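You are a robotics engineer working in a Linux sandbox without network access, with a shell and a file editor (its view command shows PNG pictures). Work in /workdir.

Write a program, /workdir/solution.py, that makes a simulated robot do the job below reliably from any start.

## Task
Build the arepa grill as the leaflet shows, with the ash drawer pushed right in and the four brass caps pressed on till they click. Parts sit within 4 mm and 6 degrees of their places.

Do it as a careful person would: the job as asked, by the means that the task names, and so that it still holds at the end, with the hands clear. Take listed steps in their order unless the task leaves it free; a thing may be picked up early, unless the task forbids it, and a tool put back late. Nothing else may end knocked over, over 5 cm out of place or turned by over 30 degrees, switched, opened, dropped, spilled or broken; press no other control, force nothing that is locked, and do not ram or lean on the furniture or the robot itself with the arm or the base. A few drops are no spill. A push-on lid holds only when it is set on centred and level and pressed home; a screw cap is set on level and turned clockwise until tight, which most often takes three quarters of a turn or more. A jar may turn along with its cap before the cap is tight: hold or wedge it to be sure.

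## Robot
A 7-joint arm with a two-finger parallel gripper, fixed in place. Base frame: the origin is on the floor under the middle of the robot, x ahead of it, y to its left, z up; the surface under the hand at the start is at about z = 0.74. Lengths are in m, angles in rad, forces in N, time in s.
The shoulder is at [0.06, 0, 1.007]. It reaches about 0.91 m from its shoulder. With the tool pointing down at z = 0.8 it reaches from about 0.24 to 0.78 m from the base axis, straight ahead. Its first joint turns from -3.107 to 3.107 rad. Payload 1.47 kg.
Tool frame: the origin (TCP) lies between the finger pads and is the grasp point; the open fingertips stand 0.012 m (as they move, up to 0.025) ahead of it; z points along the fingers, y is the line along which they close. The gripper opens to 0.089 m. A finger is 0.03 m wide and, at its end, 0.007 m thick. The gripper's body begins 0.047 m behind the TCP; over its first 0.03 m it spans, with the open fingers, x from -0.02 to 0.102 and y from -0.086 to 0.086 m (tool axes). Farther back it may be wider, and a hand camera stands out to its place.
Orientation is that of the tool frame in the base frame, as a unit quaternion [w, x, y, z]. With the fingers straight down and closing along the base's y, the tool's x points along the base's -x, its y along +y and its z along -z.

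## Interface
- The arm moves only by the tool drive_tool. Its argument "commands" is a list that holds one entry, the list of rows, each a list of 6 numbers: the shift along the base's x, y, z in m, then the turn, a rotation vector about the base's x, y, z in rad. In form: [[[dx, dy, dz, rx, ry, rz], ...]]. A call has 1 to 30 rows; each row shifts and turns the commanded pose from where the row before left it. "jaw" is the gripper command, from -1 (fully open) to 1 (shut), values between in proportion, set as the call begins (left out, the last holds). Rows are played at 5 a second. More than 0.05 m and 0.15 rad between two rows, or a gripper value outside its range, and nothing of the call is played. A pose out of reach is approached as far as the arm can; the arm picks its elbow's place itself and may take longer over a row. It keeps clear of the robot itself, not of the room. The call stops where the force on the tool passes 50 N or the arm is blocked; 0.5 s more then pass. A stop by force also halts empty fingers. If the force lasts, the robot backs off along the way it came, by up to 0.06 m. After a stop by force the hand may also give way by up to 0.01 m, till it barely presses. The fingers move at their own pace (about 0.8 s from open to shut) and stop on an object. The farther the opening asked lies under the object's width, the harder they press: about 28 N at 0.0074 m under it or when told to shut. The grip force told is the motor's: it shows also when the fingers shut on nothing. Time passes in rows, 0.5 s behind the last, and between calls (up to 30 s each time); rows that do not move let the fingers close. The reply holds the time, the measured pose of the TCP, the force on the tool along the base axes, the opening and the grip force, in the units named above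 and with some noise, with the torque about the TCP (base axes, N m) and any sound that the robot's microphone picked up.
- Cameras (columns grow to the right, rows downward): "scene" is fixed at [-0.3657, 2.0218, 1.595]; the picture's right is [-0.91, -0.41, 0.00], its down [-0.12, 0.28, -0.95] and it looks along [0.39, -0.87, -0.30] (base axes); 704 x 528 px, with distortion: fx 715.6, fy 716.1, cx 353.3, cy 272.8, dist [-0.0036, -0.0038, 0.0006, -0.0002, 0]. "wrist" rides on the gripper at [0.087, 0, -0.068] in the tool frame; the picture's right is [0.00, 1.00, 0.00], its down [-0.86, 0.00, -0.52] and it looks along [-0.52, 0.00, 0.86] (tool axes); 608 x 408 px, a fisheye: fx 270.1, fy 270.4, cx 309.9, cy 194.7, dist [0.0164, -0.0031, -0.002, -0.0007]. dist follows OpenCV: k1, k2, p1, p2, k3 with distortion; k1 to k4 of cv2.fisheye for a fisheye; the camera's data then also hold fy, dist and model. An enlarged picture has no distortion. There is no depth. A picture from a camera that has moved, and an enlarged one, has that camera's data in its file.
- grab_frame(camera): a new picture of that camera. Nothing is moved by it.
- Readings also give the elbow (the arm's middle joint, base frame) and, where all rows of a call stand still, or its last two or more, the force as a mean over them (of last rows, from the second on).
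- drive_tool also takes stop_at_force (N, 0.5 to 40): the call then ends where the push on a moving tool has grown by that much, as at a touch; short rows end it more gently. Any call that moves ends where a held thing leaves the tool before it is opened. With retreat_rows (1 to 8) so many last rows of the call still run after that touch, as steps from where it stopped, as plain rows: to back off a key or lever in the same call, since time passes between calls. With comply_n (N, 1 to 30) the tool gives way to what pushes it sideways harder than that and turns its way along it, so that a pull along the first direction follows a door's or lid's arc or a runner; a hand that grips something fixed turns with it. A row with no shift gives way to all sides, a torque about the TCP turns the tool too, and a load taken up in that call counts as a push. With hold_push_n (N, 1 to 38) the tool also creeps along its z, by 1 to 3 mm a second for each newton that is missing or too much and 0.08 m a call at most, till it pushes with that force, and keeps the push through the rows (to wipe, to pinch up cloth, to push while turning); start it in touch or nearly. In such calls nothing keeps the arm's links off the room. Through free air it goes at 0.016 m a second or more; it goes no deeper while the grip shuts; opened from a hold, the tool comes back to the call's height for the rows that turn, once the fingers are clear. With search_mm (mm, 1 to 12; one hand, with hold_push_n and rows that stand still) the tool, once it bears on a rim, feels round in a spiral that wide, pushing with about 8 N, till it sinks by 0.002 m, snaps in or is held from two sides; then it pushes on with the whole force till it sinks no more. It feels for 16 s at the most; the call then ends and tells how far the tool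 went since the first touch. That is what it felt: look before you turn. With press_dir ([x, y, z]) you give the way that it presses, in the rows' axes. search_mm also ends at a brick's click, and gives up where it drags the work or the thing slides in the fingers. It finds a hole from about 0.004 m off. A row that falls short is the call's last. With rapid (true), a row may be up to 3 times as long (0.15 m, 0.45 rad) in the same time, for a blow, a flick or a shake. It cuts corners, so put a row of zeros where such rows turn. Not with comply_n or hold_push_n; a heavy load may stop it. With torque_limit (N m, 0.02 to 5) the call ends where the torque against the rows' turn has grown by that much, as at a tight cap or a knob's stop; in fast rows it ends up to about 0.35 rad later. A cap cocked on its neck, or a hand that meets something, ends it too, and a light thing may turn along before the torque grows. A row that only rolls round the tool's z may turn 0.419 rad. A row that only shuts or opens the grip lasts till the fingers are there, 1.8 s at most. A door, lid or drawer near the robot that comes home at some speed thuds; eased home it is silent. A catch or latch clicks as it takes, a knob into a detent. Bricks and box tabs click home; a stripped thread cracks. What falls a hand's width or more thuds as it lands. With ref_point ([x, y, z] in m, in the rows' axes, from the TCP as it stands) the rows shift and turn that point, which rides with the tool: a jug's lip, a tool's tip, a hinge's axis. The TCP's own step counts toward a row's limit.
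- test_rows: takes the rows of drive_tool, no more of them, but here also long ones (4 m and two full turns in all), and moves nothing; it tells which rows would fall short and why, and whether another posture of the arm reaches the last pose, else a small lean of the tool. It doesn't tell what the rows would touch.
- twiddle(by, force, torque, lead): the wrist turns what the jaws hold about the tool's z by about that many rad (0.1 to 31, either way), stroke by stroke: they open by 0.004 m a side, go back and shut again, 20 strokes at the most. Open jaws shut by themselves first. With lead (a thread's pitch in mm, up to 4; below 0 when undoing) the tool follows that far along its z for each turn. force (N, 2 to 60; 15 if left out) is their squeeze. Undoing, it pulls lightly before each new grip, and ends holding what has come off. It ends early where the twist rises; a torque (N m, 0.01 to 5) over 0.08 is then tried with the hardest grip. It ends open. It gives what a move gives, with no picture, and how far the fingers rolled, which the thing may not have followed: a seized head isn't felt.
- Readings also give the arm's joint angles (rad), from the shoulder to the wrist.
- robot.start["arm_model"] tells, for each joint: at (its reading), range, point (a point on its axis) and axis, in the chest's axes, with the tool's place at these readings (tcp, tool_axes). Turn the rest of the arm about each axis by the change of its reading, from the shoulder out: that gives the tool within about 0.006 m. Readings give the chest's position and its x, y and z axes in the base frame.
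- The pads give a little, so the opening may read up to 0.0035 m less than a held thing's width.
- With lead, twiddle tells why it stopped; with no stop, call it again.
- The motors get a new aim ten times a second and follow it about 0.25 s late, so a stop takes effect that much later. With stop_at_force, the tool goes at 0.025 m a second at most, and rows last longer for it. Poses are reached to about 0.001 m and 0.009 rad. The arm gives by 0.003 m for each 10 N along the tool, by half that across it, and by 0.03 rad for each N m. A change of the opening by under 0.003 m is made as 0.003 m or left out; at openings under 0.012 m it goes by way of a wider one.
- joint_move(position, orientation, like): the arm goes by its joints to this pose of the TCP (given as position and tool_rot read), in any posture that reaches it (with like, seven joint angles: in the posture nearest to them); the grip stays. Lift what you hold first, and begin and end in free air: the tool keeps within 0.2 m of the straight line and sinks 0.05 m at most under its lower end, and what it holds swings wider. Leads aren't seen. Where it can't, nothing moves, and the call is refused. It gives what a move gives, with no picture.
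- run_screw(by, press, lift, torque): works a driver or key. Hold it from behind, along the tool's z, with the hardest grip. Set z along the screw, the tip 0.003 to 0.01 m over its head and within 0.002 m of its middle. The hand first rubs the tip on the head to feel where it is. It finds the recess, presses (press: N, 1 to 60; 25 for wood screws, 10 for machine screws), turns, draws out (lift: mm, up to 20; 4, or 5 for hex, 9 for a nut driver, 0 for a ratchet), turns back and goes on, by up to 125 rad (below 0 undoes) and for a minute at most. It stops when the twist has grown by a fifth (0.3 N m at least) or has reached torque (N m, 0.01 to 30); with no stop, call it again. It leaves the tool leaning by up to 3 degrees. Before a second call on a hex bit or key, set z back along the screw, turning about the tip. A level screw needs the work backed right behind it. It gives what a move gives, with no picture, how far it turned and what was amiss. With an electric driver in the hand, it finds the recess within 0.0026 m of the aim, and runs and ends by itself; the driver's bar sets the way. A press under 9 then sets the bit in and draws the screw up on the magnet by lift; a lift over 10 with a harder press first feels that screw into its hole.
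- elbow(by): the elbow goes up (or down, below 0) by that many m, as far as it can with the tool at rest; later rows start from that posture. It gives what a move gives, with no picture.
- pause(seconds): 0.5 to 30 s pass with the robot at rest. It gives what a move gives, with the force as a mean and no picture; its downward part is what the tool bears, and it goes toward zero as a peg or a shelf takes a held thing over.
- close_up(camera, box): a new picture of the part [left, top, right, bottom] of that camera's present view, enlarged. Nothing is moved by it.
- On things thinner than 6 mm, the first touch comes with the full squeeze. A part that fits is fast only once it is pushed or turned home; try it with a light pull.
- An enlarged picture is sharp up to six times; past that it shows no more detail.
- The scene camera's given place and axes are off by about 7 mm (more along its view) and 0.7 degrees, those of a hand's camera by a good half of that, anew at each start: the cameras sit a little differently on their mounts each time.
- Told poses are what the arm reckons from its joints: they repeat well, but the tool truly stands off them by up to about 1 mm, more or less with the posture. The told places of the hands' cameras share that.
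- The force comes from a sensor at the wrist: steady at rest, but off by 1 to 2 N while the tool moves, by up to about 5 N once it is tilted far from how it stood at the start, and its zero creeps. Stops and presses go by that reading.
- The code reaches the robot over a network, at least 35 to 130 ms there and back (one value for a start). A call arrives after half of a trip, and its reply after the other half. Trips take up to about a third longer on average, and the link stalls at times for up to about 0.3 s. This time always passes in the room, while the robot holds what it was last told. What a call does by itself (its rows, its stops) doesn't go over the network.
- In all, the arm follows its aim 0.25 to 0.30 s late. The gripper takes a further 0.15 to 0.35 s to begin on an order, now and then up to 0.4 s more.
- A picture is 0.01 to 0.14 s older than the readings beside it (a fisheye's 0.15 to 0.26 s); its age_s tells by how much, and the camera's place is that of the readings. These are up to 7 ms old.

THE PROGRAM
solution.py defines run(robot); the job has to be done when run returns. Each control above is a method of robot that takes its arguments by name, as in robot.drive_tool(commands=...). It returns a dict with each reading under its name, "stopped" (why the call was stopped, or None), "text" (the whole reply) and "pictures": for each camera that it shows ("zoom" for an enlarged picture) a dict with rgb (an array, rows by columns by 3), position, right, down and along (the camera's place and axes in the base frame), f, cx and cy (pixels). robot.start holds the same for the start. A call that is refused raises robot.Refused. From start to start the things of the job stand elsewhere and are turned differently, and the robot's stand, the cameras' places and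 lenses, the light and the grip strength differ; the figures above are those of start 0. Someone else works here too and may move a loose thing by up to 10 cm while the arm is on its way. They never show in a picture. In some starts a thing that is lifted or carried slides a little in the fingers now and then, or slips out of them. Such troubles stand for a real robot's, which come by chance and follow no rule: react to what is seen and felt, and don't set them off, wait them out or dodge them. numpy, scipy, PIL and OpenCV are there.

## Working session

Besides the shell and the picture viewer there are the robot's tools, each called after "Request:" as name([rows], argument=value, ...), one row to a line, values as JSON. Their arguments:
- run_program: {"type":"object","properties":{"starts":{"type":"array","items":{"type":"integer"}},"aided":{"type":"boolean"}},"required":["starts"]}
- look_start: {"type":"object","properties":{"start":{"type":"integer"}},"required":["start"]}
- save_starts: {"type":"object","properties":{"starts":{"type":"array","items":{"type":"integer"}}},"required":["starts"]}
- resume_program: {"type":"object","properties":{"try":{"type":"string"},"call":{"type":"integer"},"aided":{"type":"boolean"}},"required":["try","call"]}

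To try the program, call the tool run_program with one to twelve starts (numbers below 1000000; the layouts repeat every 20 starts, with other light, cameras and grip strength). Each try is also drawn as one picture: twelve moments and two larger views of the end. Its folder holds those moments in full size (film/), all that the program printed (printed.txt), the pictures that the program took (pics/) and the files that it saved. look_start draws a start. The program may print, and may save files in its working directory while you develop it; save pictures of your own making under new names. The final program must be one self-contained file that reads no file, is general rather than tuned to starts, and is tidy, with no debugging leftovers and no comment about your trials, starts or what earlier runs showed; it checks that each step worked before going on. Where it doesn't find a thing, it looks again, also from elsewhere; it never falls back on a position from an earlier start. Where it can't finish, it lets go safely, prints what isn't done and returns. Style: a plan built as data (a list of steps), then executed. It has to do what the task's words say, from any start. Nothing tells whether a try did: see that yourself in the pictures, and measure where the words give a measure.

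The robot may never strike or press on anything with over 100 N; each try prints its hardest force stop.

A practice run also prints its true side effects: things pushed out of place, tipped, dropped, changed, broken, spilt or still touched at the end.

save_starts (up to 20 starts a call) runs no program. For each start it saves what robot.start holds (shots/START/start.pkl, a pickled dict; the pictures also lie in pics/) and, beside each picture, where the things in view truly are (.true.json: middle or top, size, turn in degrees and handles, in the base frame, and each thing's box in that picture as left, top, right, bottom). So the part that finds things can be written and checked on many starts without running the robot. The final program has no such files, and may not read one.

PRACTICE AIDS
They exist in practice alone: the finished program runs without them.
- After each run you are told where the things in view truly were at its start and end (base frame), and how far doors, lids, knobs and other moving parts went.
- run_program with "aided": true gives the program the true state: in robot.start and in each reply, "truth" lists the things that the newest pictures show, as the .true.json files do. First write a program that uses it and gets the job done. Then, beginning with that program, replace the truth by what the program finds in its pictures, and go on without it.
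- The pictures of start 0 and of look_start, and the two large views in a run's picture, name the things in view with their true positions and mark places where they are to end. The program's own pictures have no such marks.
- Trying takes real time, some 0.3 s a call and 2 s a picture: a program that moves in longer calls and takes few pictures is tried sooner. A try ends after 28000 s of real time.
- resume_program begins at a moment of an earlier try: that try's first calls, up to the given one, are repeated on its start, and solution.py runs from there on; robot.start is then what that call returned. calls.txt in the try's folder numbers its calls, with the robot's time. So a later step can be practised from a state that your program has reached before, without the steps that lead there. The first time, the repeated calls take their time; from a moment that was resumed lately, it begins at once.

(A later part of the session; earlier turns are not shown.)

View /workdir/pics/m.png

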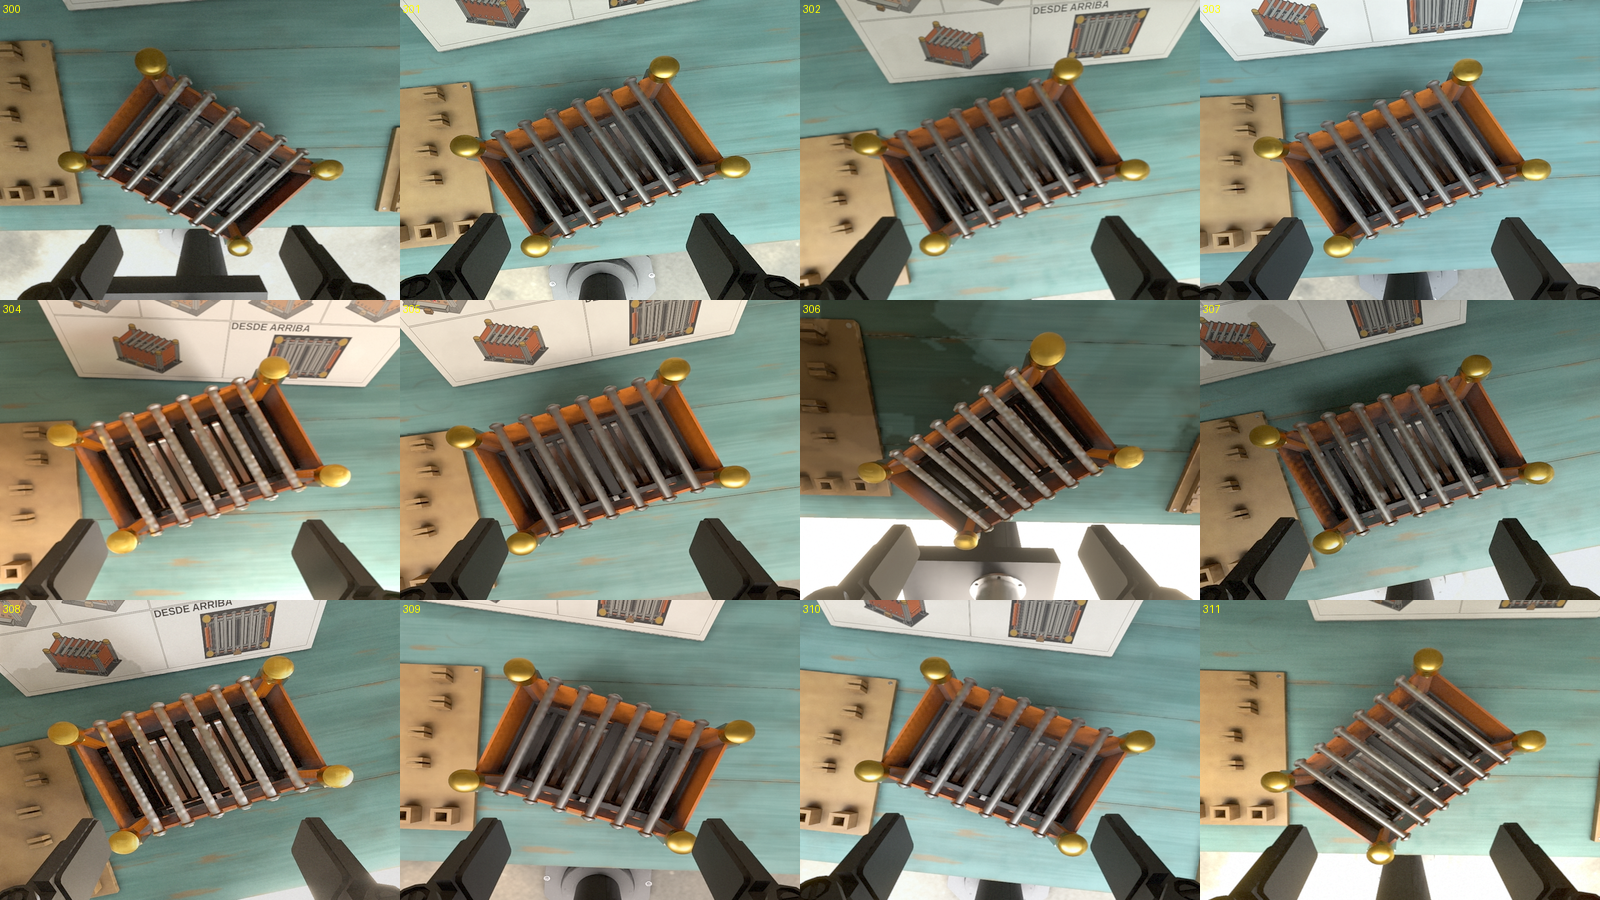

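```bash
cd /workdir && cat > dev/m35.py <<'E'
import numpy as np
# base, 4 posts, side, end, side, end, drawer, grate, 5 bars: x y z yaw
D={
300:"0.492 -0.007 .757 -127;0.373 -0.048 .815 143;0.501 0.119 .815 -37;0.485 -0.133 .816 -127;0.612 0.034 .816 53;0.437 0.036 .821 -127;0.43 -0.091 .821 -37;0.549 -0.049 .821 -127;0.557 0.077 .821 143;0.48 0.003 .761 -127;0.494 -0.007 .828 53;0.54 0.052 .863 53;0.522 0.028 .863 53;0.504 0.005 .863 53;0.485 -0.019 .863 53;0.467 -0.043 .863 53",
301:"0.573 -0.072 .757 -70;0.544 -0.195 .815 -70;0.472 0.002 .815 -70;0.676 -0.147 .816 -70;0.604 0.05 .816 -70;0.507 -0.096 .821 110;0.61 -0.171 .821 -160;0.64 -0.048 .821 110;0.538 0.027 .821 -160;0.558 -0.078 .761 -70;0.575 -0.073 .828 110;0.549 -0.002 .863 110;0.559 -0.03 .863 110;0.57 -0.058 .863 110;0.579 -0.086 .863 110;0.589 -0.114 .863 110",
302:"0.563 -0.079 .757 -73;0.527 -0.2 .815 -73;0.465 0.001 .815 -73;0.661 -0.158 .816 -73;0.599 0.043 .816 -73;0.496 -0.099 .821 107;0.595 -0.179 .821 -163;0.63 -0.058 .821 107;0.532 0.022 .821 -163;0.547 -0.083 .761 -73;0.564 -0.078 .828 107;0.54 -0.007 .863 107;0.55 -0.035 .863 107;0.559 -0.064 .863 107;0.569 -0.092 .863 107;0.577 -0.121 .863 107",
303:"0.556 -0.031 .757 -66;0.534 -0.155 .816 -67;0.45 0.038 .815 -66;0.662 -0.099 .815 -67;0.578 0.094 .815 -66;0.492 -0.058 .821 113;0.599 -0.127 .821 -156;0.62 -0.002 .821 114;0.515 0.067 .821 -156;0.541 -0.037 .761 -66;0.557 -0.03 .828 114;0.526 0.038 .863 114;0.54 0.011 .863 114;0.551 -0.016 .863 114;0.564 -0.043 .863 114;0.574 -0.071 .863 114",
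304:"0.568 -0.033 .757 -70;0.538 -0.155 .815 -160;0.467 0.043 .815 -71;0.671 -0.108 .816 -160;0.6 0.09 .816 -70;0.502 -0.056 .821 109;0.605 -0.131 .821 -160;0.635 -0.009 .821 110;0.534 0.067 .821 -160;0.553 -0.038 .761 -70;0.57 -0.033 .828 110;0.545 0.039 .863 109;0.555 0.01 .863 110;0.564 -0.018 .863 110;0.574 -0.046 .863 110;0.585 -0.075 .863 110",
305:"0.561 -0.091 .757 -77;0.516 -0.209 .815 -77;0.47 -0.004 .815 -77;0.653 -0.178 .816 -77;0.607 0.027 .816 -77;0.493 -0.106 .821 103;0.585 -0.193 .821 -167;0.63 -0.075 .821 103;0.539 0.012 .821 -167;0.546 -0.095 .761 -77;0.563 -0.091 .828 103;0.546 -0.018 .863 103;0.552 -0.047 .863 103;0.56 -0.076 .863 103;0.566 -0.105 .863 103;0.573 -0.135 .863 103",
306:"0.453 0.011 .757 -50;0.467 -0.115 .815 130;0.332 0.046 .815 -140;0.574 -0.025 .816 -50;0.439 0.136 .816 -50;0.4 -0.035 .821 130;0.521 -0.069 .821 -139;0.507 0.056 .821 130;0.385 0.092 .821 -140;0.441 0.0 .761 -50;0.454 0.011 .828 -50;0.405 0.069 .863 130;0.425 0.046 .863 130;0.444 0.023 .863 131;0.464 0.0 .863 130;0.483 -0.024 .863 130",
307:"0.568 -0.128 .757 -80;0.516 -0.243 .816 -80;0.481 -0.036 .815 -80;0.655 -0.22 .816 -80;0.619 -0.013 .816 -80;0.498 -0.14 .821 99;0.585 -0.231 .821 -171;0.637 -0.116 .821 100;0.551 -0.024 .821 -171;0.552 -0.13 .761 -80;0.568 -0.127 .828 99;0.556 -0.054 .863 99;0.562 -0.083 .863 100;0.566 -0.113 .863 100;0.571 -0.142 .863 100;0.576 -0.172 .863 100",
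308:"0.561 -0.132 .757 -83;0.504 -0.245 .816 -83;0.478 -0.037 .816 -83;0.644 -0.227 .815 -83;0.617 -0.019 .816 -83;0.491 -0.142 .821 97;0.575 -0.236 .821 -172;0.631 -0.124 .821 97;0.548 -0.028 .821 -173;0.545 -0.135 .761 -83;0.563 -0.132 .828 97;0.552 -0.059 .863 97;0.555 -0.088 .863 97;0.559 -0.118 .863 98;0.563 -0.148 .863 97;0.567 -0.177 .863 97",
309:"0.586 0.02 .757 -108;0.488 -0.058 .815 -108;0.552 0.142 .815 -108;0.622 -0.102 .816 -108;0.686 0.098 .816 -108;0.52 0.042 .821 -108;0.555 -0.08 .821 162;0.654 -0.001 .821 -108;0.62 0.12 .821 162;0.571 0.025 .761 -108;0.588 0.02 .828 72;0.611 0.091 .863 72;0.602 0.063 .863 72;0.592 0.034 .863 72;0.583 0.006 .863 72;0.574 -0.023 .863 72",
310:"0.568 0.066 .757 -108;0.469 -0.013 .815 162;0.533 0.187 .815 162;0.603 -0.056 .816 -108;0.667 0.144 .816 -108;0.501 0.087 .821 -108;0.537 -0.034 .821 162;0.635 0.044 .821 -108;0.601 0.166 .821 162;0.552 0.071 .761 -108;0.568 0.066 .828 -108;0.592 0.136 .863 72;0.583 0.107 .863 72;0.574 0.08 .863 72;0.565 0.051 .863 72;0.556 0.022 .863 72",
311:"0.537 0.015 .757 -43;0.567 -0.108 .815 137;0.413 0.035 .815 -43;0.662 -0.005 .815 -133;0.508 0.138 .816 -43;0.49 -0.037 .821 137;0.615 -0.056 .821 -133;0.586 0.066 .821 137;0.46 0.087 .821 -133;0.527 0.003 .761 -43;0.538 0.015 .828 137;0.483 0.065 .863 137;0.505 0.045 .863 137;0.528 0.026 .863 137;0.55 0.006 .863 137;0.571 -0.015 .863 137"}
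L=[]
for k,s in D.items():
    a=np.array([[float(v) for v in r.split()] for r in s.split(';')]); b=a[0]; t=np.radians(b[3])
    R=np.array([[np.cos(t),np.sin(t)],[-np.sin(t),np.cos(t)]])
    l=np.c_[(a[1:,:2]-b[:2])@R.T*1000,(a[1:,2]-b[2])*1000,(a[1:,3]-b[3]+45)%90-45]; L.append(l)
L=np.array(L); np.set_printoptions(precision=1,suppress=True,linewidth=160)
nom=np.array([[105,-70],[-105,-70],[105,70],[-105,70],[0,-70],[105,0],[0,70],[-105,0],[0,np.nan],[0,0],[-75,0],[-45,0],[-15,0],[15,0],[45,0]])
for n,l in zip("post post post post side end side end drawer grate bar bar bar bar bar".split(),L.transpose(1,0,2)):
    print(n.ljust(7),'min',l.min(0),'max',l.max(0))
E
python dev/m35.py; grep -n "^SOCKET_X\|^NOTCHES\|STOP_Y\|DRAWER_BACK" src/20_models.py | head; head -5 runs/035_start300/calls.txt; for d in runs/035_*; do echo "$d snaps $(grep -c -i snap $d/calls.txt) thuds $(grep -c -i thud $d/calls.txt)"; done
```

```text
post    min [104.2 -71.2  58.   -1. ] max [105.8 -69.1  59.    0. ]
post    min [-106.1  -70.8   58.    -1. ] max [-104.1  -68.6   59.     0. ]
post    min [104.2  69.2  58.   -1. ] max [105.7  71.9  59.    0. ]
post    min [-106.1   69.4   58.     0. ] max [-104.    72.1   59.     0. ]
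side    min [ -1.4 -71.   64.   -1. ] max [  1.4 -69.4  64.    0. ]
end     min [104.4  -1.1  64.   -1. ] max [105.7   1.4  64.    1. ]
side    min [-1. 70. 64.  0.] max [ 1.1 71.2 64.   0. ]
end     min [-106.2   -0.2   64.    -1. ] max [-104.8    2.4   64.     0. ]
drawer  min [ -0.9 -16.8   4.    0. ] max [  1.  -15.5   4.    0. ]
grate   min [-1.2  0.  71.  -1. ] max [ 1.6  2.  71.   0. ]
bar     min [-76.   -0.9 106.   -1. ] max [-73.6   3.  106.    0. ]
bar     min [-46.   -0.6 106.    0. ] max [-43.6   2.9 106.    0. ]
bar     min [-16.8  -0.3 106.    0. ] max [-14.1   2.4 106.    1. ]
bar     min [ 13.8   0.  106.    0. ] max [ 16.1   2.4 106.    0. ]
bar     min [ 43.8   0.2 106.    0. ] max [ 46.1   2.2 106.    0. ]
4:SOCKET_X, SOCKET_Y, SOCKET_TOP, PLATE_TOP, STOP_Y, RAIL_X = 105, 70, 34, 12, 65.5, 79.4
7:NOTCHES, CRADLES = [30 * k - 75 for k in range(6)], [28 * k - 70 for k in range(6)]
8:KNOB_Y, DRAWER_FRONT, DRAWER_BACK, DRAWER_RIM = -68, -45, 79, 16.9
18:    stop = box(60, (STOP_Y - 2.5, STOP_Y + 2.5), (PLATE_TOP, 22))
41:    length, wall = (DRAWER_FRONT, DRAWER_BACK), (3, DRAWER_RIM)
43:             box(74.8, (DRAWER_BACK - 2.8, DRAWER_BACK - 0.2), wall),
44:             *mirrored([box((72.2, 74.8), (DRAWER_FRONT + 0.2, DRAWER_BACK - 0.2), wall)], "x")]
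1 1.6 s drive_tool
2 5.1 s joint_move
3 8.9 s drive_tool
4 9.1 s grab_frame
5 12.1 s drive_tool
runs/035_start300 snaps 0 thuds 0
runs/035_start301 snaps 0 thuds 0
runs/035_start302 snaps 0 thuds 0
runs/035_start303 snaps 0 thuds 0
runs/035_start304 snaps 0 thuds 0
runs/035_start305 snaps 0 thuds 0
runs/035_start306 snaps 0 thuds 0
runs/035_start307 snaps 0 thuds 0
runs/035_start308 snaps 0 thuds 0
runs/035_start309 snaps 0 thuds 0
runs/035_start310 snaps 0 thuds 0
runs/035_start311 snaps 0 thuds 0
```

View /workdir/runs/035_start300/film.png

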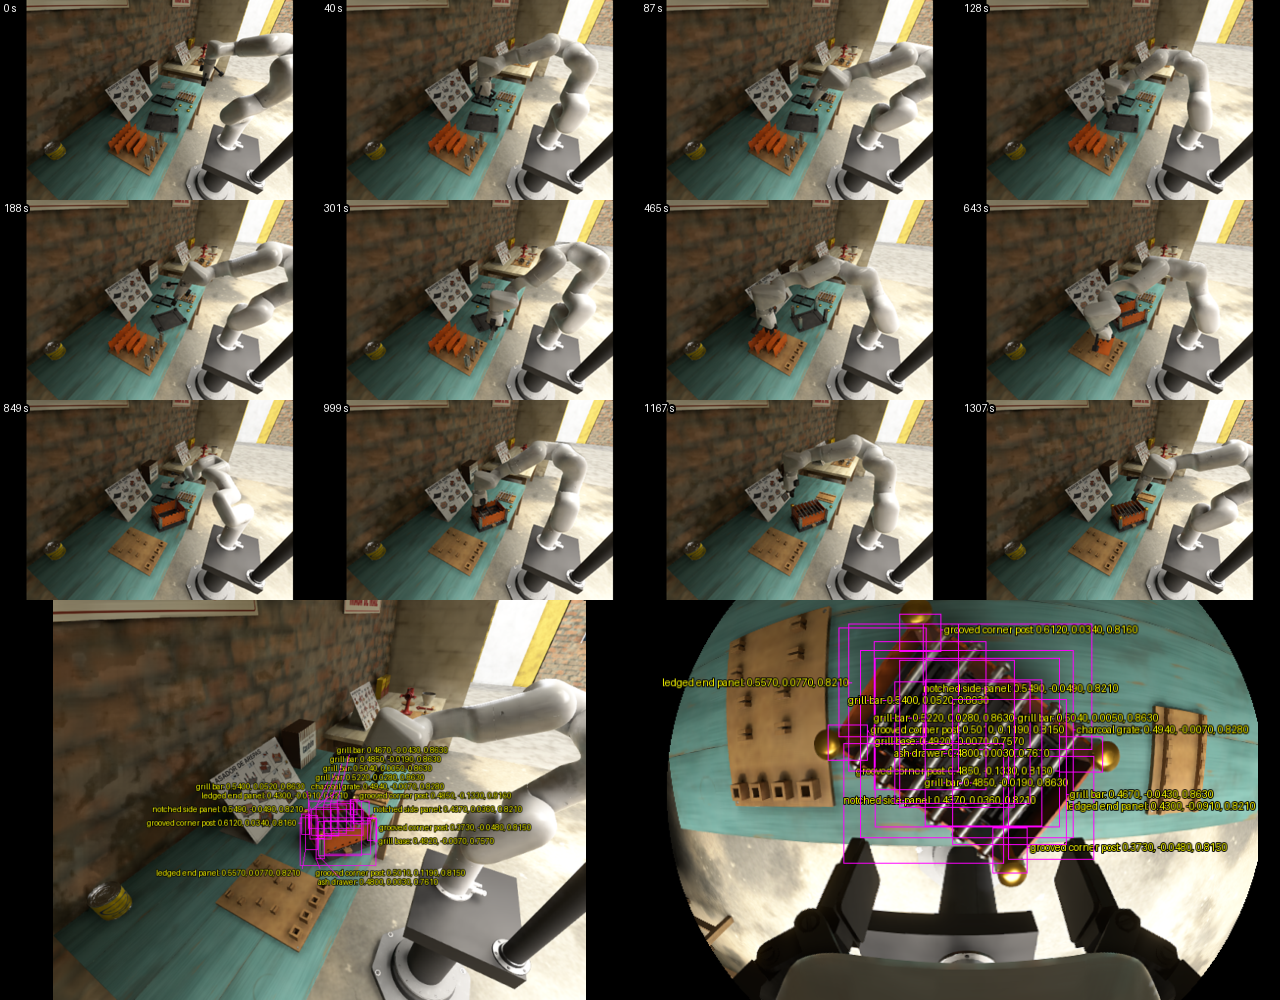

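```bash
cd /workdir && cat src/40_arm.py; grep -n "#" solution.py | grep -v "# ---" | cut -c1-150
```

```text
# ------------------------------------------------------------------------------------------ arm

FULL_OPENING = 0.0888
SHOULDER = np.array([0.06, 0.0, 1.007])
CAMERA_SLANT = 31 * DEG
WELL_BENT, STRAINED = 12 * DEG, -15 * DEG
STILL = np.zeros(6)


class Trouble(Exception):
    """A step did not go as it should."""


class OutOfReach(Trouble):
    """The arm could not follow, as when a joint is at its end."""


def hand(point, yaw, lean=0.0):
    """A tool pose, fingers down. The camera is on the side that yaw points to; lean swings the
    fingers toward that side."""
    return flat(*point, yaw) @ turn(x=np.pi) @ turn(y=lean)


def heading(tool):
    """The yaw of a tool pose."""
    return np.arctan2(tool[0, 1], -tool[1, 1])


def bearing(pose):
    """The direction from the shoulder to a pose, seen from above."""
    return np.arctan2(pose[1, 3], pose[0, 3] - SHOULDER[0])


def wrist_roll(tool):
    """About how far the last joint is turned in this pose."""
    return wrap(bearing(tool @ shift(z=-0.2)) - heading(tool))


def stretch(tool):
    """How far the wrist is from the shoulder in this pose."""
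    axis = tool[:3, 2]
    out = tool[:3, 3] - 0.247 * axis - SHOULDER
    return np.hypot(np.linalg.norm(np.cross(out, axis)) - 0.076, out @ axis)


def wrist_of(tools):
    """About where the wrist is in these poses, seen from the shoulder."""
    axis, place = tools[..., :3, 2], tools[..., :3, 3] - SHOULDER
    out = place * [1, 1, 0]
    return place - 0.247 * axis - 0.076 * unit(out - (out * axis).sum(axis=-1, keepdims=True) * axis)


def wrist_bend(tools):
    """About how far the tool points down from the forearm in these poses. Near zero the wrist locks."""
    axis, wrist = tools[..., :3, 2], wrist_of(tools)
    span = np.linalg.norm(wrist, axis=-1)
    forearm = np.arcsin(wrist[..., 2] / span) - np.arccos(np.minimum((span ** 2 + 0.0347) / (0.7024 * span), 1))
    return forearm - 12.7 * DEG - np.arctan2(axis[..., 2], (axis * unit(wrist * [1, 1, 0])).sum(axis=-1))


WRIST = lathe((20, -46), (38, -33), (50, 0), sides=16) * MM


def arm_points(tool, opening):
    """Points on the hand and under the wrist, and how much room each one needs."""
    points, needed = hand_points(round(opening, 3))
    wrist = SHOULDER + wrist_of(tool) + WRIST
    return np.vstack([apply(tool, points), wrist]), np.r_[needed, np.full(len(wrist), 8 * MM)]


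def handy(tools, bend=WELL_BENT, askew=28 * DEG):
    """Whether tool poses lean little enough, have the fingers about level with each other, and leave the wrist bent."""
    steep, level = tools[..., 2, 2] < -np.cos(62 * DEG), np.abs(tools[..., 2, 1]) < np.sin(askew)
    return steep & level & (wrist_bend(tools) > bend)


def within_reach(tool):
    return 0.14 < stretch(tool) < 0.638 and abs(wrist_roll(tool)) < 163 * DEG


def pulled_in(tool):
    """The pose, shifted level toward the arm's base, or away from it, as far as the reach demands."""
    for _ in range(100):
        if 0.16 < stretch(tool) < 0.638:
            break
        tool = shift(*np.sign(0.4 - stretch(tool)) * 4 * MM * unit(tool[:2, 3] - SHOULDER[:2])) @ tool
    return tool


class Arm:
    """The robot's controls in terms of poses."""

    def __init__(self, robot):
        self.robot, self.sounds, self.cramped = robot, "", False
        self.read(robot.start)
        self.aim = self.pose
        self.mount_error = np.eye(4)
        self.wide = View(robot.start["pictures"]["wrist"], [], self.mount_error)
        self.mount = inv(self.pose) @ self.wide.told

    def read(self, reply):
        self.pose = shift(*reply["position"])
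        self.pose[:3, :3] = Rotation.from_quat(np.roll(reply["tool_rot"], -1)).as_matrix()
        self.opening, self.torque = reply["grip_width"], reply["wrist_torque"]
        self.twisted, self.roll = abs(reply["joint angles"][2]) > 35 * DEG, reply["joint angles"][-1]
        self.elbow, self.stopped, self.text = np.array(reply["elbow"]), reply["stopped"], reply["text"]
        self.sounds += reply.get("heard", "")

    def drive(self, rows, **options):
        """Plays the rows; tells whether all of them were played."""
        for first in range(0, len(rows), 30):
            some = rows[first:first + 30]
            self.read(self.robot.drive_tool(commands=[[list(map(float, row)) for row in some]], **options))
            if self.stopped or "out of reach" in self.text:
                self.aim = self.pose
                if self.stopped:
                    return False
                self.cramped = True
                raise OutOfReach("a pose is out of reach")
            for row in some:
                self.aim = stepped(self.aim, row)
        return True

    def rows_through(self, goals, pace):
        """Rows that lead through the poses, each leg eased in and out, within the wrist's roll."""
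        rows, start, roll = [], self.aim, self.roll
        for goal in goals:
            swing = wrap(heading(goal) - heading(start))
            roll += wrap(wrist_roll(goal) - wrist_roll(start) + swing) - swing
            if abs(roll) > 185 * DEG:
                swing, roll = swing + np.sign(roll) * 2 * np.pi, wrap(roll)
            rest = step_between(start, stepped(goal, np.r_[0, 0, 0, 0, 0, -swing]))
            distance, angle = np.linalg.norm(rest[:3]), abs(swing) + np.linalg.norm(rest[3:])
            count = int(max(distance / 0.048, angle / 0.145) / pace) + 1
            shares = np.r_[0.5, np.ones(count - 1), 0.5] if count > 1 else np.ones(1)
            last = start
            for done in np.cumsum(shares) / shares.sum():
                here = stepped(stepped(start, rest * done), np.r_[0, 0, 0, 0, 0, swing * done])
                rows.append(step_between(last, here))
                last = here
            start = goal
        return rows

    def poses_through(self, goals, pace):
        return list(itertools.accumulate(self.rows_through(goals, pace), stepped, initial=self.aim))

    def move(self, *goals, pace=1.0, opening=None):
        """Goes through free air and comes to rest."""
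        options = {} if opening is None else {"jaw": 1 - 2 * opening / FULL_OPENING}
        if not self.drive(self.rows_through(goals, pace) + [STILL, STILL], **options):
            raise Trouble("the part slipped out" if "left the tool" in self.stopped else "the arm was stopped")
        self.aim = self.pose

    def settle(self, goal):
        """Goes through free air to a pose near by, and corrects what is left over."""
        for _ in range(3):
            distance, angle = apart(self.pose, goal)
            if distance < 0.6 * MM and angle < 0.5 * DEG:
                break
            self.move(goal, pace=0.5)

    def feel(self, goal, force, stride=5 * MM, **options):
        """Goes straight and slowly toward a pose till the push has grown by force; tells whether
        it got there."""
        step = step_between(self.aim, goal)
        count = int(max(np.linalg.norm(step[:3]) / stride, np.linalg.norm(step[3:]) / 0.05)) + 1
        return self.drive([step / count] * count, stop_at_force=force, **options)

    def grip(self, opening):
        self.drive([STILL], jaw=1 - 2 * opening / FULL_OPENING)

    def lift_elbow(self):
        """Brings the elbow back to the top, if it has swung out sideways."""
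        out = turn(z=bearing(self.pose @ shift(z=-0.25)))
        if abs((self.elbow - SHOULDER) @ out[:3, 1]) > 0.08:
            self.read(self.robot.elbow(by=0.3))
            self.aim = self.pose

    def unfold(self, goal):
        """Goes to a pose with the elbow straight up, whatever the posture was."""
        like = [float(bearing(goal)), 0, 0, 1.5, 0, 1.5, float(wrist_roll(goal))]
        orientation = np.roll(Rotation.from_matrix(goal[:3, :3]).as_quat(), 1)
        with suppress(self.robot.Refused):
            self.read(self.robot.joint_move(position=goal[:3, 3].tolist(), orientation=orientation.tolist(), like=like))
        self.aim, self.cramped = self.pose, False

    def view(self, picture):
        return View(picture, [(finger_shape(round(self.opening, 3)), self.pose)], self.mount_error)

    def look(self):
        """The hand camera's whole picture."""
        self.wide = self.view(self.robot.grab_frame(camera="wrist")["pictures"]["wrist"])
        self.mount = inv(self.pose) @ self.wide.told
        return self.wide

    def look_at(self, points, margin=8):
        """An enlarged picture that holds the points."""
        size = np.array(self.wide.rgb.shape[1::-1])
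        pixels = self.wide.lens(apply(inv(self.pose @ self.mount @ self.mount_error), points))
        pixels = np.clip(pixels, self.wide.centre - 190, self.wide.centre + 190)
        middle = (pixels.min(axis=0) + pixels.max(axis=0)) / 2
        half = np.maximum(np.ptp(pixels, axis=0) / 2 + margin, 45)
        frame = np.r_[np.maximum(middle - half, 0), np.minimum(middle + half, size)]
        return self.view(self.robot.close_up(camera="wrist", box=[int(v) for v in frame])["pictures"]["zoom"])
279:# Where the parts stand in the rack and lie in the bar holder when the kit is unpacked.
286:# The turns, in degrees, after which a thing has about the same outline.
433:# support: the share of a shape's edges that the pictures bear out.
707:# The ways in which each part comes to lie on level ground, the handiest first.
879:# merit: how much of what is new in the views it accounts for. hint: the pose from which it was fitted.
1237:# pose: the tool's pose in the part. entry: the same as the fingers go in and out.
1351:# grips: those with which the part can be put in its place. turns: the yaws that leave it looking the
1352:# same. mouth: how far above its seat it meets the grill. play: how far above its seat it may be let
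1353:# go. lift: how far it is drawn out of its packing.
1744:        # What can go wrong in a step. The last three come of a picture that shows nothing to go by.
1746:        # The part that is being dealt with, its grip, where it was and what carried it, and its seat in the base.
```

```bash
cd /workdir && cat src/45_scene.py | head -420
```

```text
# ------------------------------------------------------------------------------- what is known

class Thing:
    """A part or a fixture. Its pose is kept relative to what carries it, if anything does."""

    def __init__(self, name, pose, carrier=None):
        self.name, self.shape, self.carrier = name, SHAPES[name], carrier
        self.pose, self.failed_grips, self.failed_shoves, self.least_support = pose, Counter(), [], SEEN

    @property
    def pose(self):
        return self.local if self.carrier is None else self.carrier.pose @ self.local

    @pose.setter
    def pose(self, pose):
        self.local = pose if self.carrier is None else inv(self.carrier.pose) @ pose

    def hand_over(self, carrier):
        pose, self.carrier = self.pose, carrier
        self.pose = pose

    def corners(self):
        return apply(self.pose, self.shape.corners)

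    def middle(self):
        return apply(self.pose, self.shape.middle)


class Scene:
    """The things of the job, the bench's top, and the clutter. The more caution (up to one), the wider a
    berth the hand gives them."""

    def __init__(self, height):
        self.height, self.things, self.caution = height, [], 1.0
        self.to_edge = self.to_clutter = np.ones(GRID.shape[:2])

    def named(self, *names):
        return [thing for thing in self.things if thing.name in names]

    def group(self, thing):
        """A thing and all that it carries."""
        return [other for other in self.things if thing in (other, other.carrier)]

    def group_shape(self, thing):
        return loaded_shape(thing.name, [(other.name, other.local) for other in self.things if other.carrier is thing])

    def solids(self, without=()):
        return [(thing.shape, thing.pose) for thing in self.things if thing not in without]

    def cover(self, things):
        return np.any([np.zeros(GRID.shape[:2], bool)] + [footprint(t.shape, t.pose) for t in things], axis=0)

    def clutter_heights(self):
        return np.clip(0.08 - 2 * self.to_clutter, 0.08, 0.22)

    def relief(self, without):
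        """How high above the bench things stand in each cell."""
        heights = np.where(self.to_clutter < 0, self.clutter_heights(), 0).astype(np.float32)
        for shape, pose in self.solids(without):
            for solid in (apply(pose, solid) for solid in shape.solids):
                under = filled(heights.shape, cell_of(solid))
                heights[under] = np.maximum(heights[under], solid[:, 2].max() - self.height)
        return heights

    def gaps(self, points, solids):
        """About how far each point is from the solids and the bench."""
        gaps = points[:, 2] - self.height
        for shape, pose in solids:
            local = apply(inv(pose), points)
            near = np.flatnonzero(shape.beside(local, 20 * MM))
            gaps[near] = np.minimum(gaps[near], shape.distance(local[near]))
        return gaps

    def room(self, tool, opening, solids):
        """How much room the hand has to spare among the solids, the clutter and the bench."""
        points, needed = arm_points(tool, opening)
        aside = values_at(self.to_clutter, points) - (30 * self.caution - 20) * MM
        over = points[:, 2] - self.height - values_at(self.clutter_heights(), points)
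        gaps = np.minimum(self.gaps(points, solids), np.maximum(aside, over))
        return (gaps - needed * (0.3 + 0.7 * self.caution)).min()


# ---------------------------------------------------------------------------------------- grips

# pose: the tool's pose in the part. entry: the same as the fingers go in and out.
Grip = namedtuple("Grip", "cost pose entry width opening")
LAST_RESORT = 20
QUARTERS, HALVES, TWELFTHS = range(0, 360, 90), (0, 180), range(0, 360, 30)


def grips(point, yaws, width, opening, leans=(0,), cost=0.0):
    """Grips with the fingertips at a point of a part; millimetres and degrees."""
    poses = [(lean, hand(np.array(point) * MM, yaw * DEG, lean * DEG) @ shift(z=-fingertip(width * MM)))
             for yaw in yaws for lean in leans]
    return [Grip(cost + abs(lean) / 30, pose, pose, width * MM, opening * MM) for lean, pose in poses]


def lying_grips(rest, points, yaws, turns, depths, width, steepest=55):
    """Grips that reach so deep past points of a part that lies in a rest, shifted aside to clear the ground.
    The first points and depths are the best."""
    found, leans = [], [lean * DEG for lean in (0, 20, -20, 35, -35, 45, -45, 55, -55) if abs(lean) <= steepest]
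    for point, depth, yaw, lean in itertools.product(points, depths, yaws, leans):
        tip = hand(apply(rest, np.multiply(point, MM)), yaw * DEG, lean) @ shift(z=depth * MM)
        lacking = 15 * MM * abs(np.sin(lean)) + 1.2 * MM - tip[2, 3]
        pose = inv(rest) @ tip @ shift(x=lacking / np.sin(lean) if lacking > 0 else 0, z=-fingertip(width * MM))
        cost = 5 + abs(lean) + points.index(point) / 3 + 2 * depths.index(depth)
        for turned, spare in itertools.product([turn(z=angle * DEG) @ pose for angle in turns], (20, 9)):
            found.append(Grip(cost - spare / 10, turned, turned, width * MM, (width + spare) * MM))
    return found


def face_grips(offsets=(0,), leans=(0, 25, 45), cost=0.0):
    """Grips on the faces of a panel, at places along its top. Those that lean along it reach a little farther."""
    found = []
    for offset, yaw, lean in itertools.product(offsets, HALVES, leans):
        x, depth = offset + 25 * np.sin(lean * DEG) * np.cos(yaw * DEG), np.interp(abs(lean), [0, 25, 45], [32, 24, 15])
        found += grips((x, 0, PANEL_TOP - depth), [yaw], 3, 26, [lean], cost + abs(offset) / 40)
    return found


def edge_grips(half_length):
    """Grips on the faces of a panel that reach over its ends or its foot."""
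    edges = [(shift(x * MM, 0, z * MM) @ turn(y=angle * DEG) @ shift(z=-(PANEL_TOP - 8) * MM), offsets)
             for x, z, angle, offsets in ((half_length, 47, 90, (0, 25, -25)), (-half_length, 47, -90, (0, 25, -25)),
                                          (0, 0, 180, (0, 45, -45)))]
    return [grip._replace(pose=edge @ grip.pose, entry=edge @ grip.pose)
            for edge, offsets in edges for grip in face_grips(offsets, (0, 25, -25), 8)]


def corner_grips(point, slopes, width, opening):
    """Grips that close along a panel, with a corner of the pads at a point (or its twin across the panel), and
    the fingers at so many degrees to the panel's face."""
    poses = [turn(z=side * DEG) @ shift(*np.multiply(point, MM)) @ turn(x=-slope * DEG)
             @ hand((0, 15 * MM * np.sign(89 - slope), fingertip(width * MM)), yaw * DEG)
             for slope, side, yaw in itertools.product(slopes, HALVES, (90, 270))]
    return [Grip(7 + number / 8 + abs(point[0]) / 20, pose, pose, width * MM, opening * MM)
            for number, pose in enumerate(poses)]


def swung(angle):
    """A side panel's turn about the line of its teeth."""
    return shift(z=(NOTCH_FLOOR + 4) * MM) @ turn(x=angle) @ shift(z=-(NOTCH_FLOOR + 4) * MM)


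def dangling_grips(slope, cost=0.0):
    """Grips on a tooth of a side panel that lies flat. The panel swings down as it is lifted."""
    return [grip._replace(cost=grip.cost + cost, pose=swung(np.sign(grip.pose[1, 2]) * (20 - slope) * DEG) @ grip.pose)
            for x in (0, 30, -30) for grip in corner_grips((x, -0.6, NOTCH_FLOOR + 1.7), [slope], 19, 23)]


def ledge_grips():
    """Grips that carry an end panel which lies flat by the ledge that is uppermost."""
    faces = [turn(z=side * DEG) @ shift(0, 2.7 * MM, (LEDGE_TOP - 1.5) * MM) @ turn(x=-90 * DEG) for side in HALVES]
    upright = [grip for x, lean in itertools.product((0, 22, -22), (0, 20, -20, 35, -35, 48, -48))
               for grip in grips((x, 0, 15 * abs(np.sin(lean * DEG))), HALVES, 3, 20, [lean], 6 + abs(x) / 20)]
    upright += grips((0, 0, 0), (90, 270), 80, 88.8, cost=7)
    return [grip._replace(pose=face @ grip.pose, entry=face @ grip.pose) for face in faces for grip in upright]


def ledge_end_grips():
    """Grips on both ends of an end panel's ledge. They do to take it up from lying flat and to stand it upright."""
    return corner_grips((0, 2.7, LEDGE_TOP - 1.5), (45, 37, 55), 80, 88.8)


def tooth_grips():
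    """Grips on the middle tooth of a side panel. They can lean across the panel, and so reach farthest."""
    return [grip for lean in (15, 25, 35)
            for grip in grips((0, 0, NOTCH_FLOOR + 1 + 1.5 * np.tan(lean * DEG)), (90, 270), 19, 23, [lean], 1.5)]


def wall_grips():
    """Grips on the drawer's walls; they do to carry it, but not to slide it in."""
    walls = [((0, DRAWER_BACK - 1.3), 0, 1.0), ((0, DRAWER_FRONT + 1.3), 0, 1.0),
             ((73.5, 14), 90, 0.8), ((-73.5, 14), 90, 0.8)]
    found = []
    for (middle, along, length), side, lean, offset in itertools.product(walls, (0, 180), (0, 20, 35, 48), (0, 20, 42)):
        yaw = (along + side) * DEG
        x, y = np.array(middle) + (12 - offset * length) * np.array([np.cos(yaw), np.sin(yaw)])
        found += grips((x, y, 4.5 + 15 * np.sin(lean * DEG)), [along + side], 2.6, 26, [lean], 0.5 + offset / 25)
    return found


@lru_cache(maxsize=None)
def rib_grips(sense):
    """Grips on the ribs of the base. A pinch does to slide it (sense 0) but not to turn it; for that the
    fingers stay apart, and bear on the rib from either side like a spanner."""
    found = []
    for middle, along, width in (((0, STOP_Y), 0, 5), ((RAIL_X, 0), 90, 7.2), ((-RAIL_X, 0), 90, 7.2)):
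        for yaw, offset in itertools.product((along, along + 180), [0] if sense else range(-40, 41, 20)):
            point = apply(flat(*middle, PLATE_TOP + 2, along * DEG), [offset, 0, 0])
            if sense:
                bearing_on, loose = grips(point, (yaw + 62 * sense, yaw + 48 * sense), 70, 70)
                found.append(bearing_on._replace(entry=loose.pose))
            else:
                found += grips(point, [yaw], width, 26)
    return found


# grips: those with which the part can be put in its place. turns: the yaws that leave it looking the
# same. mouth: how far above its seat it meets the grill. play: how far above its seat it may be let
# go. lift: how far it is drawn out of its packing.
Kind = namedtuple("Kind", "grips turns mouth play lift")
KINDS = {
    "post": Kind(grips((0, 0, 78), QUARTERS, 22, 42)
                 + lying_grips(RESTS["post"][0], [(0, 0, z) for z in (72, 95, 52, 35)],
                               HALVES, QUARTERS, (7, -1.5), 22),
                 QUARTERS, 20 * MM, 9 * MM, 25 * MM),
    "side panel": Kind(face_grips() + tooth_grips() + face_grips((0, 35, -35), (0, 25, -25), 5)
                       + dangling_grips(90) + dangling_grips(110, LAST_RESORT), HALVES, 95 * MM, 22 * MM, 25 * MM),
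    "end panel": Kind(face_grips() + face_grips((0, 30, -30), (0, 25, -25), 5) + ledge_end_grips(),
                      HALVES, 95 * MM, 22 * MM, 25 * MM),
    "drawer": Kind(grips((0, KNOB_Y - 5, 7.5), [-90], 30, 50, (-18,)), [0], 10 * MM, 25 * MM, 10 * MM),
    "grate": Kind(grips((0, 0, 22), (90, 270), 11.4, 40, (0, 20)), HALVES, 67 * MM, 12 * MM, 10 * MM),
    "bar": Kind(grips((0, 0, -4.5), (90, 270), 9.8, 18, (0, 18))
                + lying_grips(RESTS["bar"][0], [(0, y, 0) for y in (0, 25, -25, 45, -45)],
                              [90], HALVES, [4.5], 9.8, 35),
                HALVES, 10 * MM, 5.5 * MM, 15 * MM),
    "cap": Kind(grips((0, 0, 3), TWELFTHS, 28, 48), TWELFTHS, 8 * MM, 6.5 * MM, 10 * MM),
}
CARRYING_GRIPS = {name: kind.grips for name, kind in KINDS.items()} | {
    "side panel": face_grips((0, 35, -35), (0, 25, -25)) + edge_grips(99.5),
    "end panel": face_grips((0, 30, -30), (0, 25, -25)) + edge_grips(64.5) + ledge_grips() + ledge_end_grips(),
    "drawer": KINDS["drawer"].grips + wall_grips(),
    "cap": (KINDS["cap"].grips + lying_grips(RESTS["cap"][0], [(0, 0, 9)], [0], TWELFTHS, [3.5], 28, 35)
            + [grip for rest in RESTS["cap"][1:]
               for grip in lying_grips(rest, [(0, 0, 6)], HALVES, TWELFTHS, [4.5], 28)])}
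MOST_ASKEW = {name: (62 if name in PANELS else 28) * DEG for name in KINDS}
BACK_OFF = shift(z=-58 * MM)


def usable(scene, opening, tool, solids, rise):
    """Whether the hand can come to a pose, work there, and rise from it."""
    return (all(within_reach(pose) for pose in (tool, tool @ BACK_OFF, shift(z=rise) @ tool))
            and all(scene.room(tool @ shift(z=-back * MM), opening, solids) > 0 for back in (0, 28, 58)))


def between_pads(grip):
    """Points in the room that the fingers sweep as they close, in the tool's axes."""
    aside = np.arange(grip.width / 2 + 1 * MM, grip.opening / 2, 1.5 * MM)
    behind_tips = fingertip(grip.width) - np.array([4, 12, 24]) * MM
    return np.array(list(itertools.product((-12 * MM, 0, 12 * MM), (*aside, *-aside), behind_tips)))


def can_take(scene, part, grip, pose):
    """Whether a grip can be used to lift a part that is so posed, or holds it already."""
    if isinstance(part.carrier, Arm):
        return True
    tool, others = pose @ grip.entry, scene.solids(without=[part])
    return ((grip.cost < LAST_RESORT or scene.caution < 0.2) and handy(tool, askew=MOST_ASKEW[part.name])
            and usable(scene, grip.opening, tool, [*others, (part.shape, pose)], KINDS[part.name].lift)
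            and scene.gaps(apply(tool, between_pads(grip)), others).min() > 0)


def choose_grip(scene, part, choices, goals, start=None, bend=WELL_BENT):
    """The best grip that serves where the part is and, with the wrist so much bent, at one of the goals;
    and that goal."""
    start, askew, others = part.pose if start is None else start, MOST_ASKEW[part.name], scene.solids(without=[part])
    taking = start @ np.reshape([grip.entry for grip in choices], (-1, 1, 4, 4))
    leaving = np.array(goals) @ np.reshape([grip.pose for grip in choices], (-1, 1, 4, 4))
    strain = 3 * np.maximum(25 * DEG - np.minimum(wrist_bend(taking), wrist_bend(leaving)), 0)

    def cost(pair):
        grip, rolls = choices[pair[0]], abs(wrist_roll(taking[pair[0], 0])) + abs(wrist_roll(leaving[tuple(pair)]))
        return grip.cost + 0.3 * rolls + strain[tuple(pair)] + 100 * goals[pair[1]][2, 3] + part.failed_grips[id(grip)]

    @lru_cache(maxsize=None)
    def lifts(number):
        return can_take(scene, part, choices[number], start)

    for i, j in sorted(np.argwhere(handy(taking, askew=askew) & handy(leaving, bend, askew)), key=cost):
        if lifts(i) and usable(scene, choices[i].opening, leaving[i, j], others, KINDS[part.name].mouth + 20 * MM):
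            return choices[i], goals[j]
    return None


# ------------------------------------------------------------------------- room on the bench

COARSE = GRID[::2, ::2]


def lattice(x, y, spacing=12):
    """Points that fill a rectangle, given as for box()."""
    (x0, y0, _), (x1, y1, _) = box(x, y, 0)[[0, -1]]
    xs, ys = (np.linspace(a, b, int((b - a) / spacing) + 2) for a, b in ((x0, x1), (y0, y1)))
    return MM * np.array([(x, y, 0) for x in xs for y in ys])


def least_under(field, points, yaws):
    """For each yaw and each coarse cell: the field's least value under the points, laid there."""
    field, result = field[::2, ::2].astype(np.float32), []
    for yaw in yaws:
        cells = np.rint(apply(turn(z=yaw), points)[:, :2] / (2 * CELL)).astype(int)
        kernel = np.zeros([2 * np.abs(cells).max() + 1] * 2, np.uint8)
        kernel[tuple((cells + len(kernel) // 2).T)] = 1
        result.append(cv2.erode(field, kernel))
    return np.array(result)


def free_spots(scene, part, rest, kept_free):
    """Poses in which a part can lie in a rest on the bench with room round it, the nearest first."""
    others = [thing for thing in scene.things if thing is not part]
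    field = np.minimum.reduce([distance_from(scene.cover(others)), distance_from(kept_free) + 15 * MM,
                               scene.to_clutter - 15 * MM, scene.to_edge + 10 * MM])
    size = apply(rest, part.shape.corners).max(axis=0) / MM
    yaws = yaw_of(part.pose @ inv(rest)) + np.array([0] if abs(size[0] - size[1]) < 1 else TWELFTHS) * DEG
    room = least_under(field, lattice(*size[:2]), yaws)[:, ::4, ::4]
    places = COARSE[::4, ::4]
    out = np.linalg.norm(places - SHOULDER[:2], axis=2)
    cost = (np.linalg.norm(places - part.middle()[:2], axis=2) + 0.05 * np.abs(wrap(yaws - yaws[0]))[:, None, None]
            + 10 * np.maximum(45 * MM - room, 0) + 3 * np.maximum(out - 0.58, 0))
    spots = np.argwhere((room > 10 * MM) & (out > 0.28) & (out < 0.78))
    spots = spots[np.argsort(cost[tuple(spots.T)])[:400]]
    return [flat(*places[i, j], scene.height, yaws[k]) @ rest for k, i, j in spots]


def empty_slots(scene, part):
    """The poses in which a panel can be stood in the rack."""
    rack, others = scene.named("rack")[0], [other for other in scene.named(*PANELS) if other is not part]
    slots = [rack.pose @ place for name, place in PACKED["rack"] if name == part.name and name in PANELS]
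    return [slot for slot in slots if all(apart(slot, other.pose)[0] > 30 * MM for other in others)]


def racked(part, spot):
    return part.name in PANELS and tilt_of(spot) < 10 * DEG


Move = namedtuple("Move", "grip release spot")


def releases(part, spot):
    """The poses in which a part can be let go so that it comes to lie in a spot: in it or just over it,
    or, if it is a panel that is to lie flat, raised about one of its edges."""
    poses = [shift(z=drop * MM) @ spot for drop in ([0] if part.name in PANELS else [0, 6, 12])]
    if part.name in PANELS and not racked(part, spot):
        end, angle = part.shape.corners[:, 0].max(), 65 * DEG
        edges = [(shift(), turn(x=-angle)), (shift(z=PANEL_TOP * MM), turn(x=angle)),
                 (shift(end), turn(z=-angle)), (shift(-end), turn(z=angle))]
        poses += [spot @ edge @ raising @ inv(edge) for edge, raising in edges]
    return [pose @ turn(z=angle * DEG) for pose in poses for angle in KINDS[part.name].turns]


def moves_to(scene, part, start, spots, choices=None):
    """The moves by which a part can be taken from a pose to each of the spots."""
    choices = [grip for grip in choices or CARRYING_GRIPS[part.name] if can_take(scene, part, grip, start)]
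    for spot in spots if choices else ():
        bend = STRAINED if racked(part, spot) else WELL_BENT
        choice = choose_grip(scene, part, choices, releases(part, spot), start, bend)
        if choice:
            yield Move(*choice, spot)


def varied(spots):
    """The spots in such an order that their yaws take turns."""
    turns = defaultdict(itertools.count)
    return sorted(spots, key=lambda spot: next(turns[tuple(spot[0, :3].round(2))]))


def first_move(scene, part, kept_free, suits):
    """The first of the moves that bring a part to lie handily in a free spot that suits; or None."""
    spots = [free_spots(scene, part, rest, kept_free) for rest in RESTS[part.name]]
    good, slots = list(itertools.islice(filter(suits, spots[0]), 120)), list(filter(suits, empty_slots(scene, part)))
    for move in moves_to(scene, part, part.pose, good + slots):
        return move
    staging, elsewhere = (moves_to(scene, part, part.pose, varied(some[::5])) for some in spots), None
    for move in itertools.chain(*(itertools.islice(moves, 80 // len(spots) ** 2) for moves in staging)):
        if any(moves_to(scene, part, move.spot, good[::5] + slots)):
            return move
        elsewhere = elsewhere or apart(move.spot, part.pose)[0] > 20 * MM and move
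    return elsewhere


def lies_flat(part):
    return part.name in PANELS and abs(part.pose[2, 1]) > np.cos(25 * DEG)


def pushing_poses(part, skin, yaw):
    """Where the shut fingers can begin to move a part toward a yaw: on top of a panel that lies flat,
    else behind the part."""
    middle, low = part.middle(), skin[:, 2].min()
    if lies_flat(part):
        places = [apply(part.pose, part.shape.middle + (x * MM, 0, z * MM)) + (0, 0, 5 * MM)
                  for x in (0, 25, -25, 50, -50) for z in (5, 30, -33)]
    else:
        along = flat(*middle[:2], 0, yaw)
        behind = apply(inv(along), skin)[:, 0].min() - 22 * MM
        places = [apply(along, [behind, 0, z]) for z in (low + 3 * MM, middle[2])]
    return [hand(place + (0, 0, 15 * MM * np.sin(lean * DEG)), yaw + side * DEG, lean * DEG) @ shift(z=-fingertip(0))
            for place, lean, side in itertools.product(places, (0, 25, 45), QUARTERS)]


def shoves(scene, part):
    """The poses between which the shut fingers can move a part out of a tight place: first to where it can
    be gripped, and to the roomiest place first."""
    others, skin = scene.solids(without=[part]), apply(part.pose, part.shape.skin(part.shape.radius / 12))
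    room = distance_from(scene.relief([part]) > skin[:, 2].min() - scene.height + 10 * MM)
    room = np.minimum.reduce([room, scene.to_edge - 40 * MM, scene.to_clutter - 50 * MM])
    tightest, options = min(scene.gaps(skin + (0, 0, 4 * MM), others).min(), 0) - 1 * MM, []
    for yaw in np.arange(0, 360, 15) * DEG:
        ahead = turn(z=yaw)[:3, 0]
        if any(ahead @ unit(failed) > np.cos(25 * DEG) for failed in part.failed_shoves):
            continue
        for step in range(1, 17):
            way = 10 * MM * step * ahead
            cluttered = values_at(scene.to_clutter, skin + way).min() < min(values_at(scene.to_clutter, skin).min(), 0)
            if cluttered or scene.gaps(skin + way + (0, 0, 4 * MM), others).min() < tightest:
                break
            if step % 2 == 0:
                options.append((step * MM - np.minimum(values_at(room, skin + way), 60 * MM).mean(), yaw, way))

    @lru_cache(maxsize=None)
    def starts(yaw):
        return [tool for tool in pushing_poses(part, skin, yaw)
                if handy(tool) and usable(scene, 0, tool, scene.solids(), 0)]

    for choosy, (_, yaw, way) in itertools.product((True, False), sorted(options, key=lambda option: option[0])):
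        grips_there = (grip for grip in (*KINDS[part.name].grips, *CARRYING_GRIPS[part.name])
                       if can_take(scene, part, grip, shift(*way) @ part.pose))
        if starts(yaw) and (not choosy or any(grips_there)):
            way = way + (0 if lies_flat(part) else 12 * MM) * unit(way)
```

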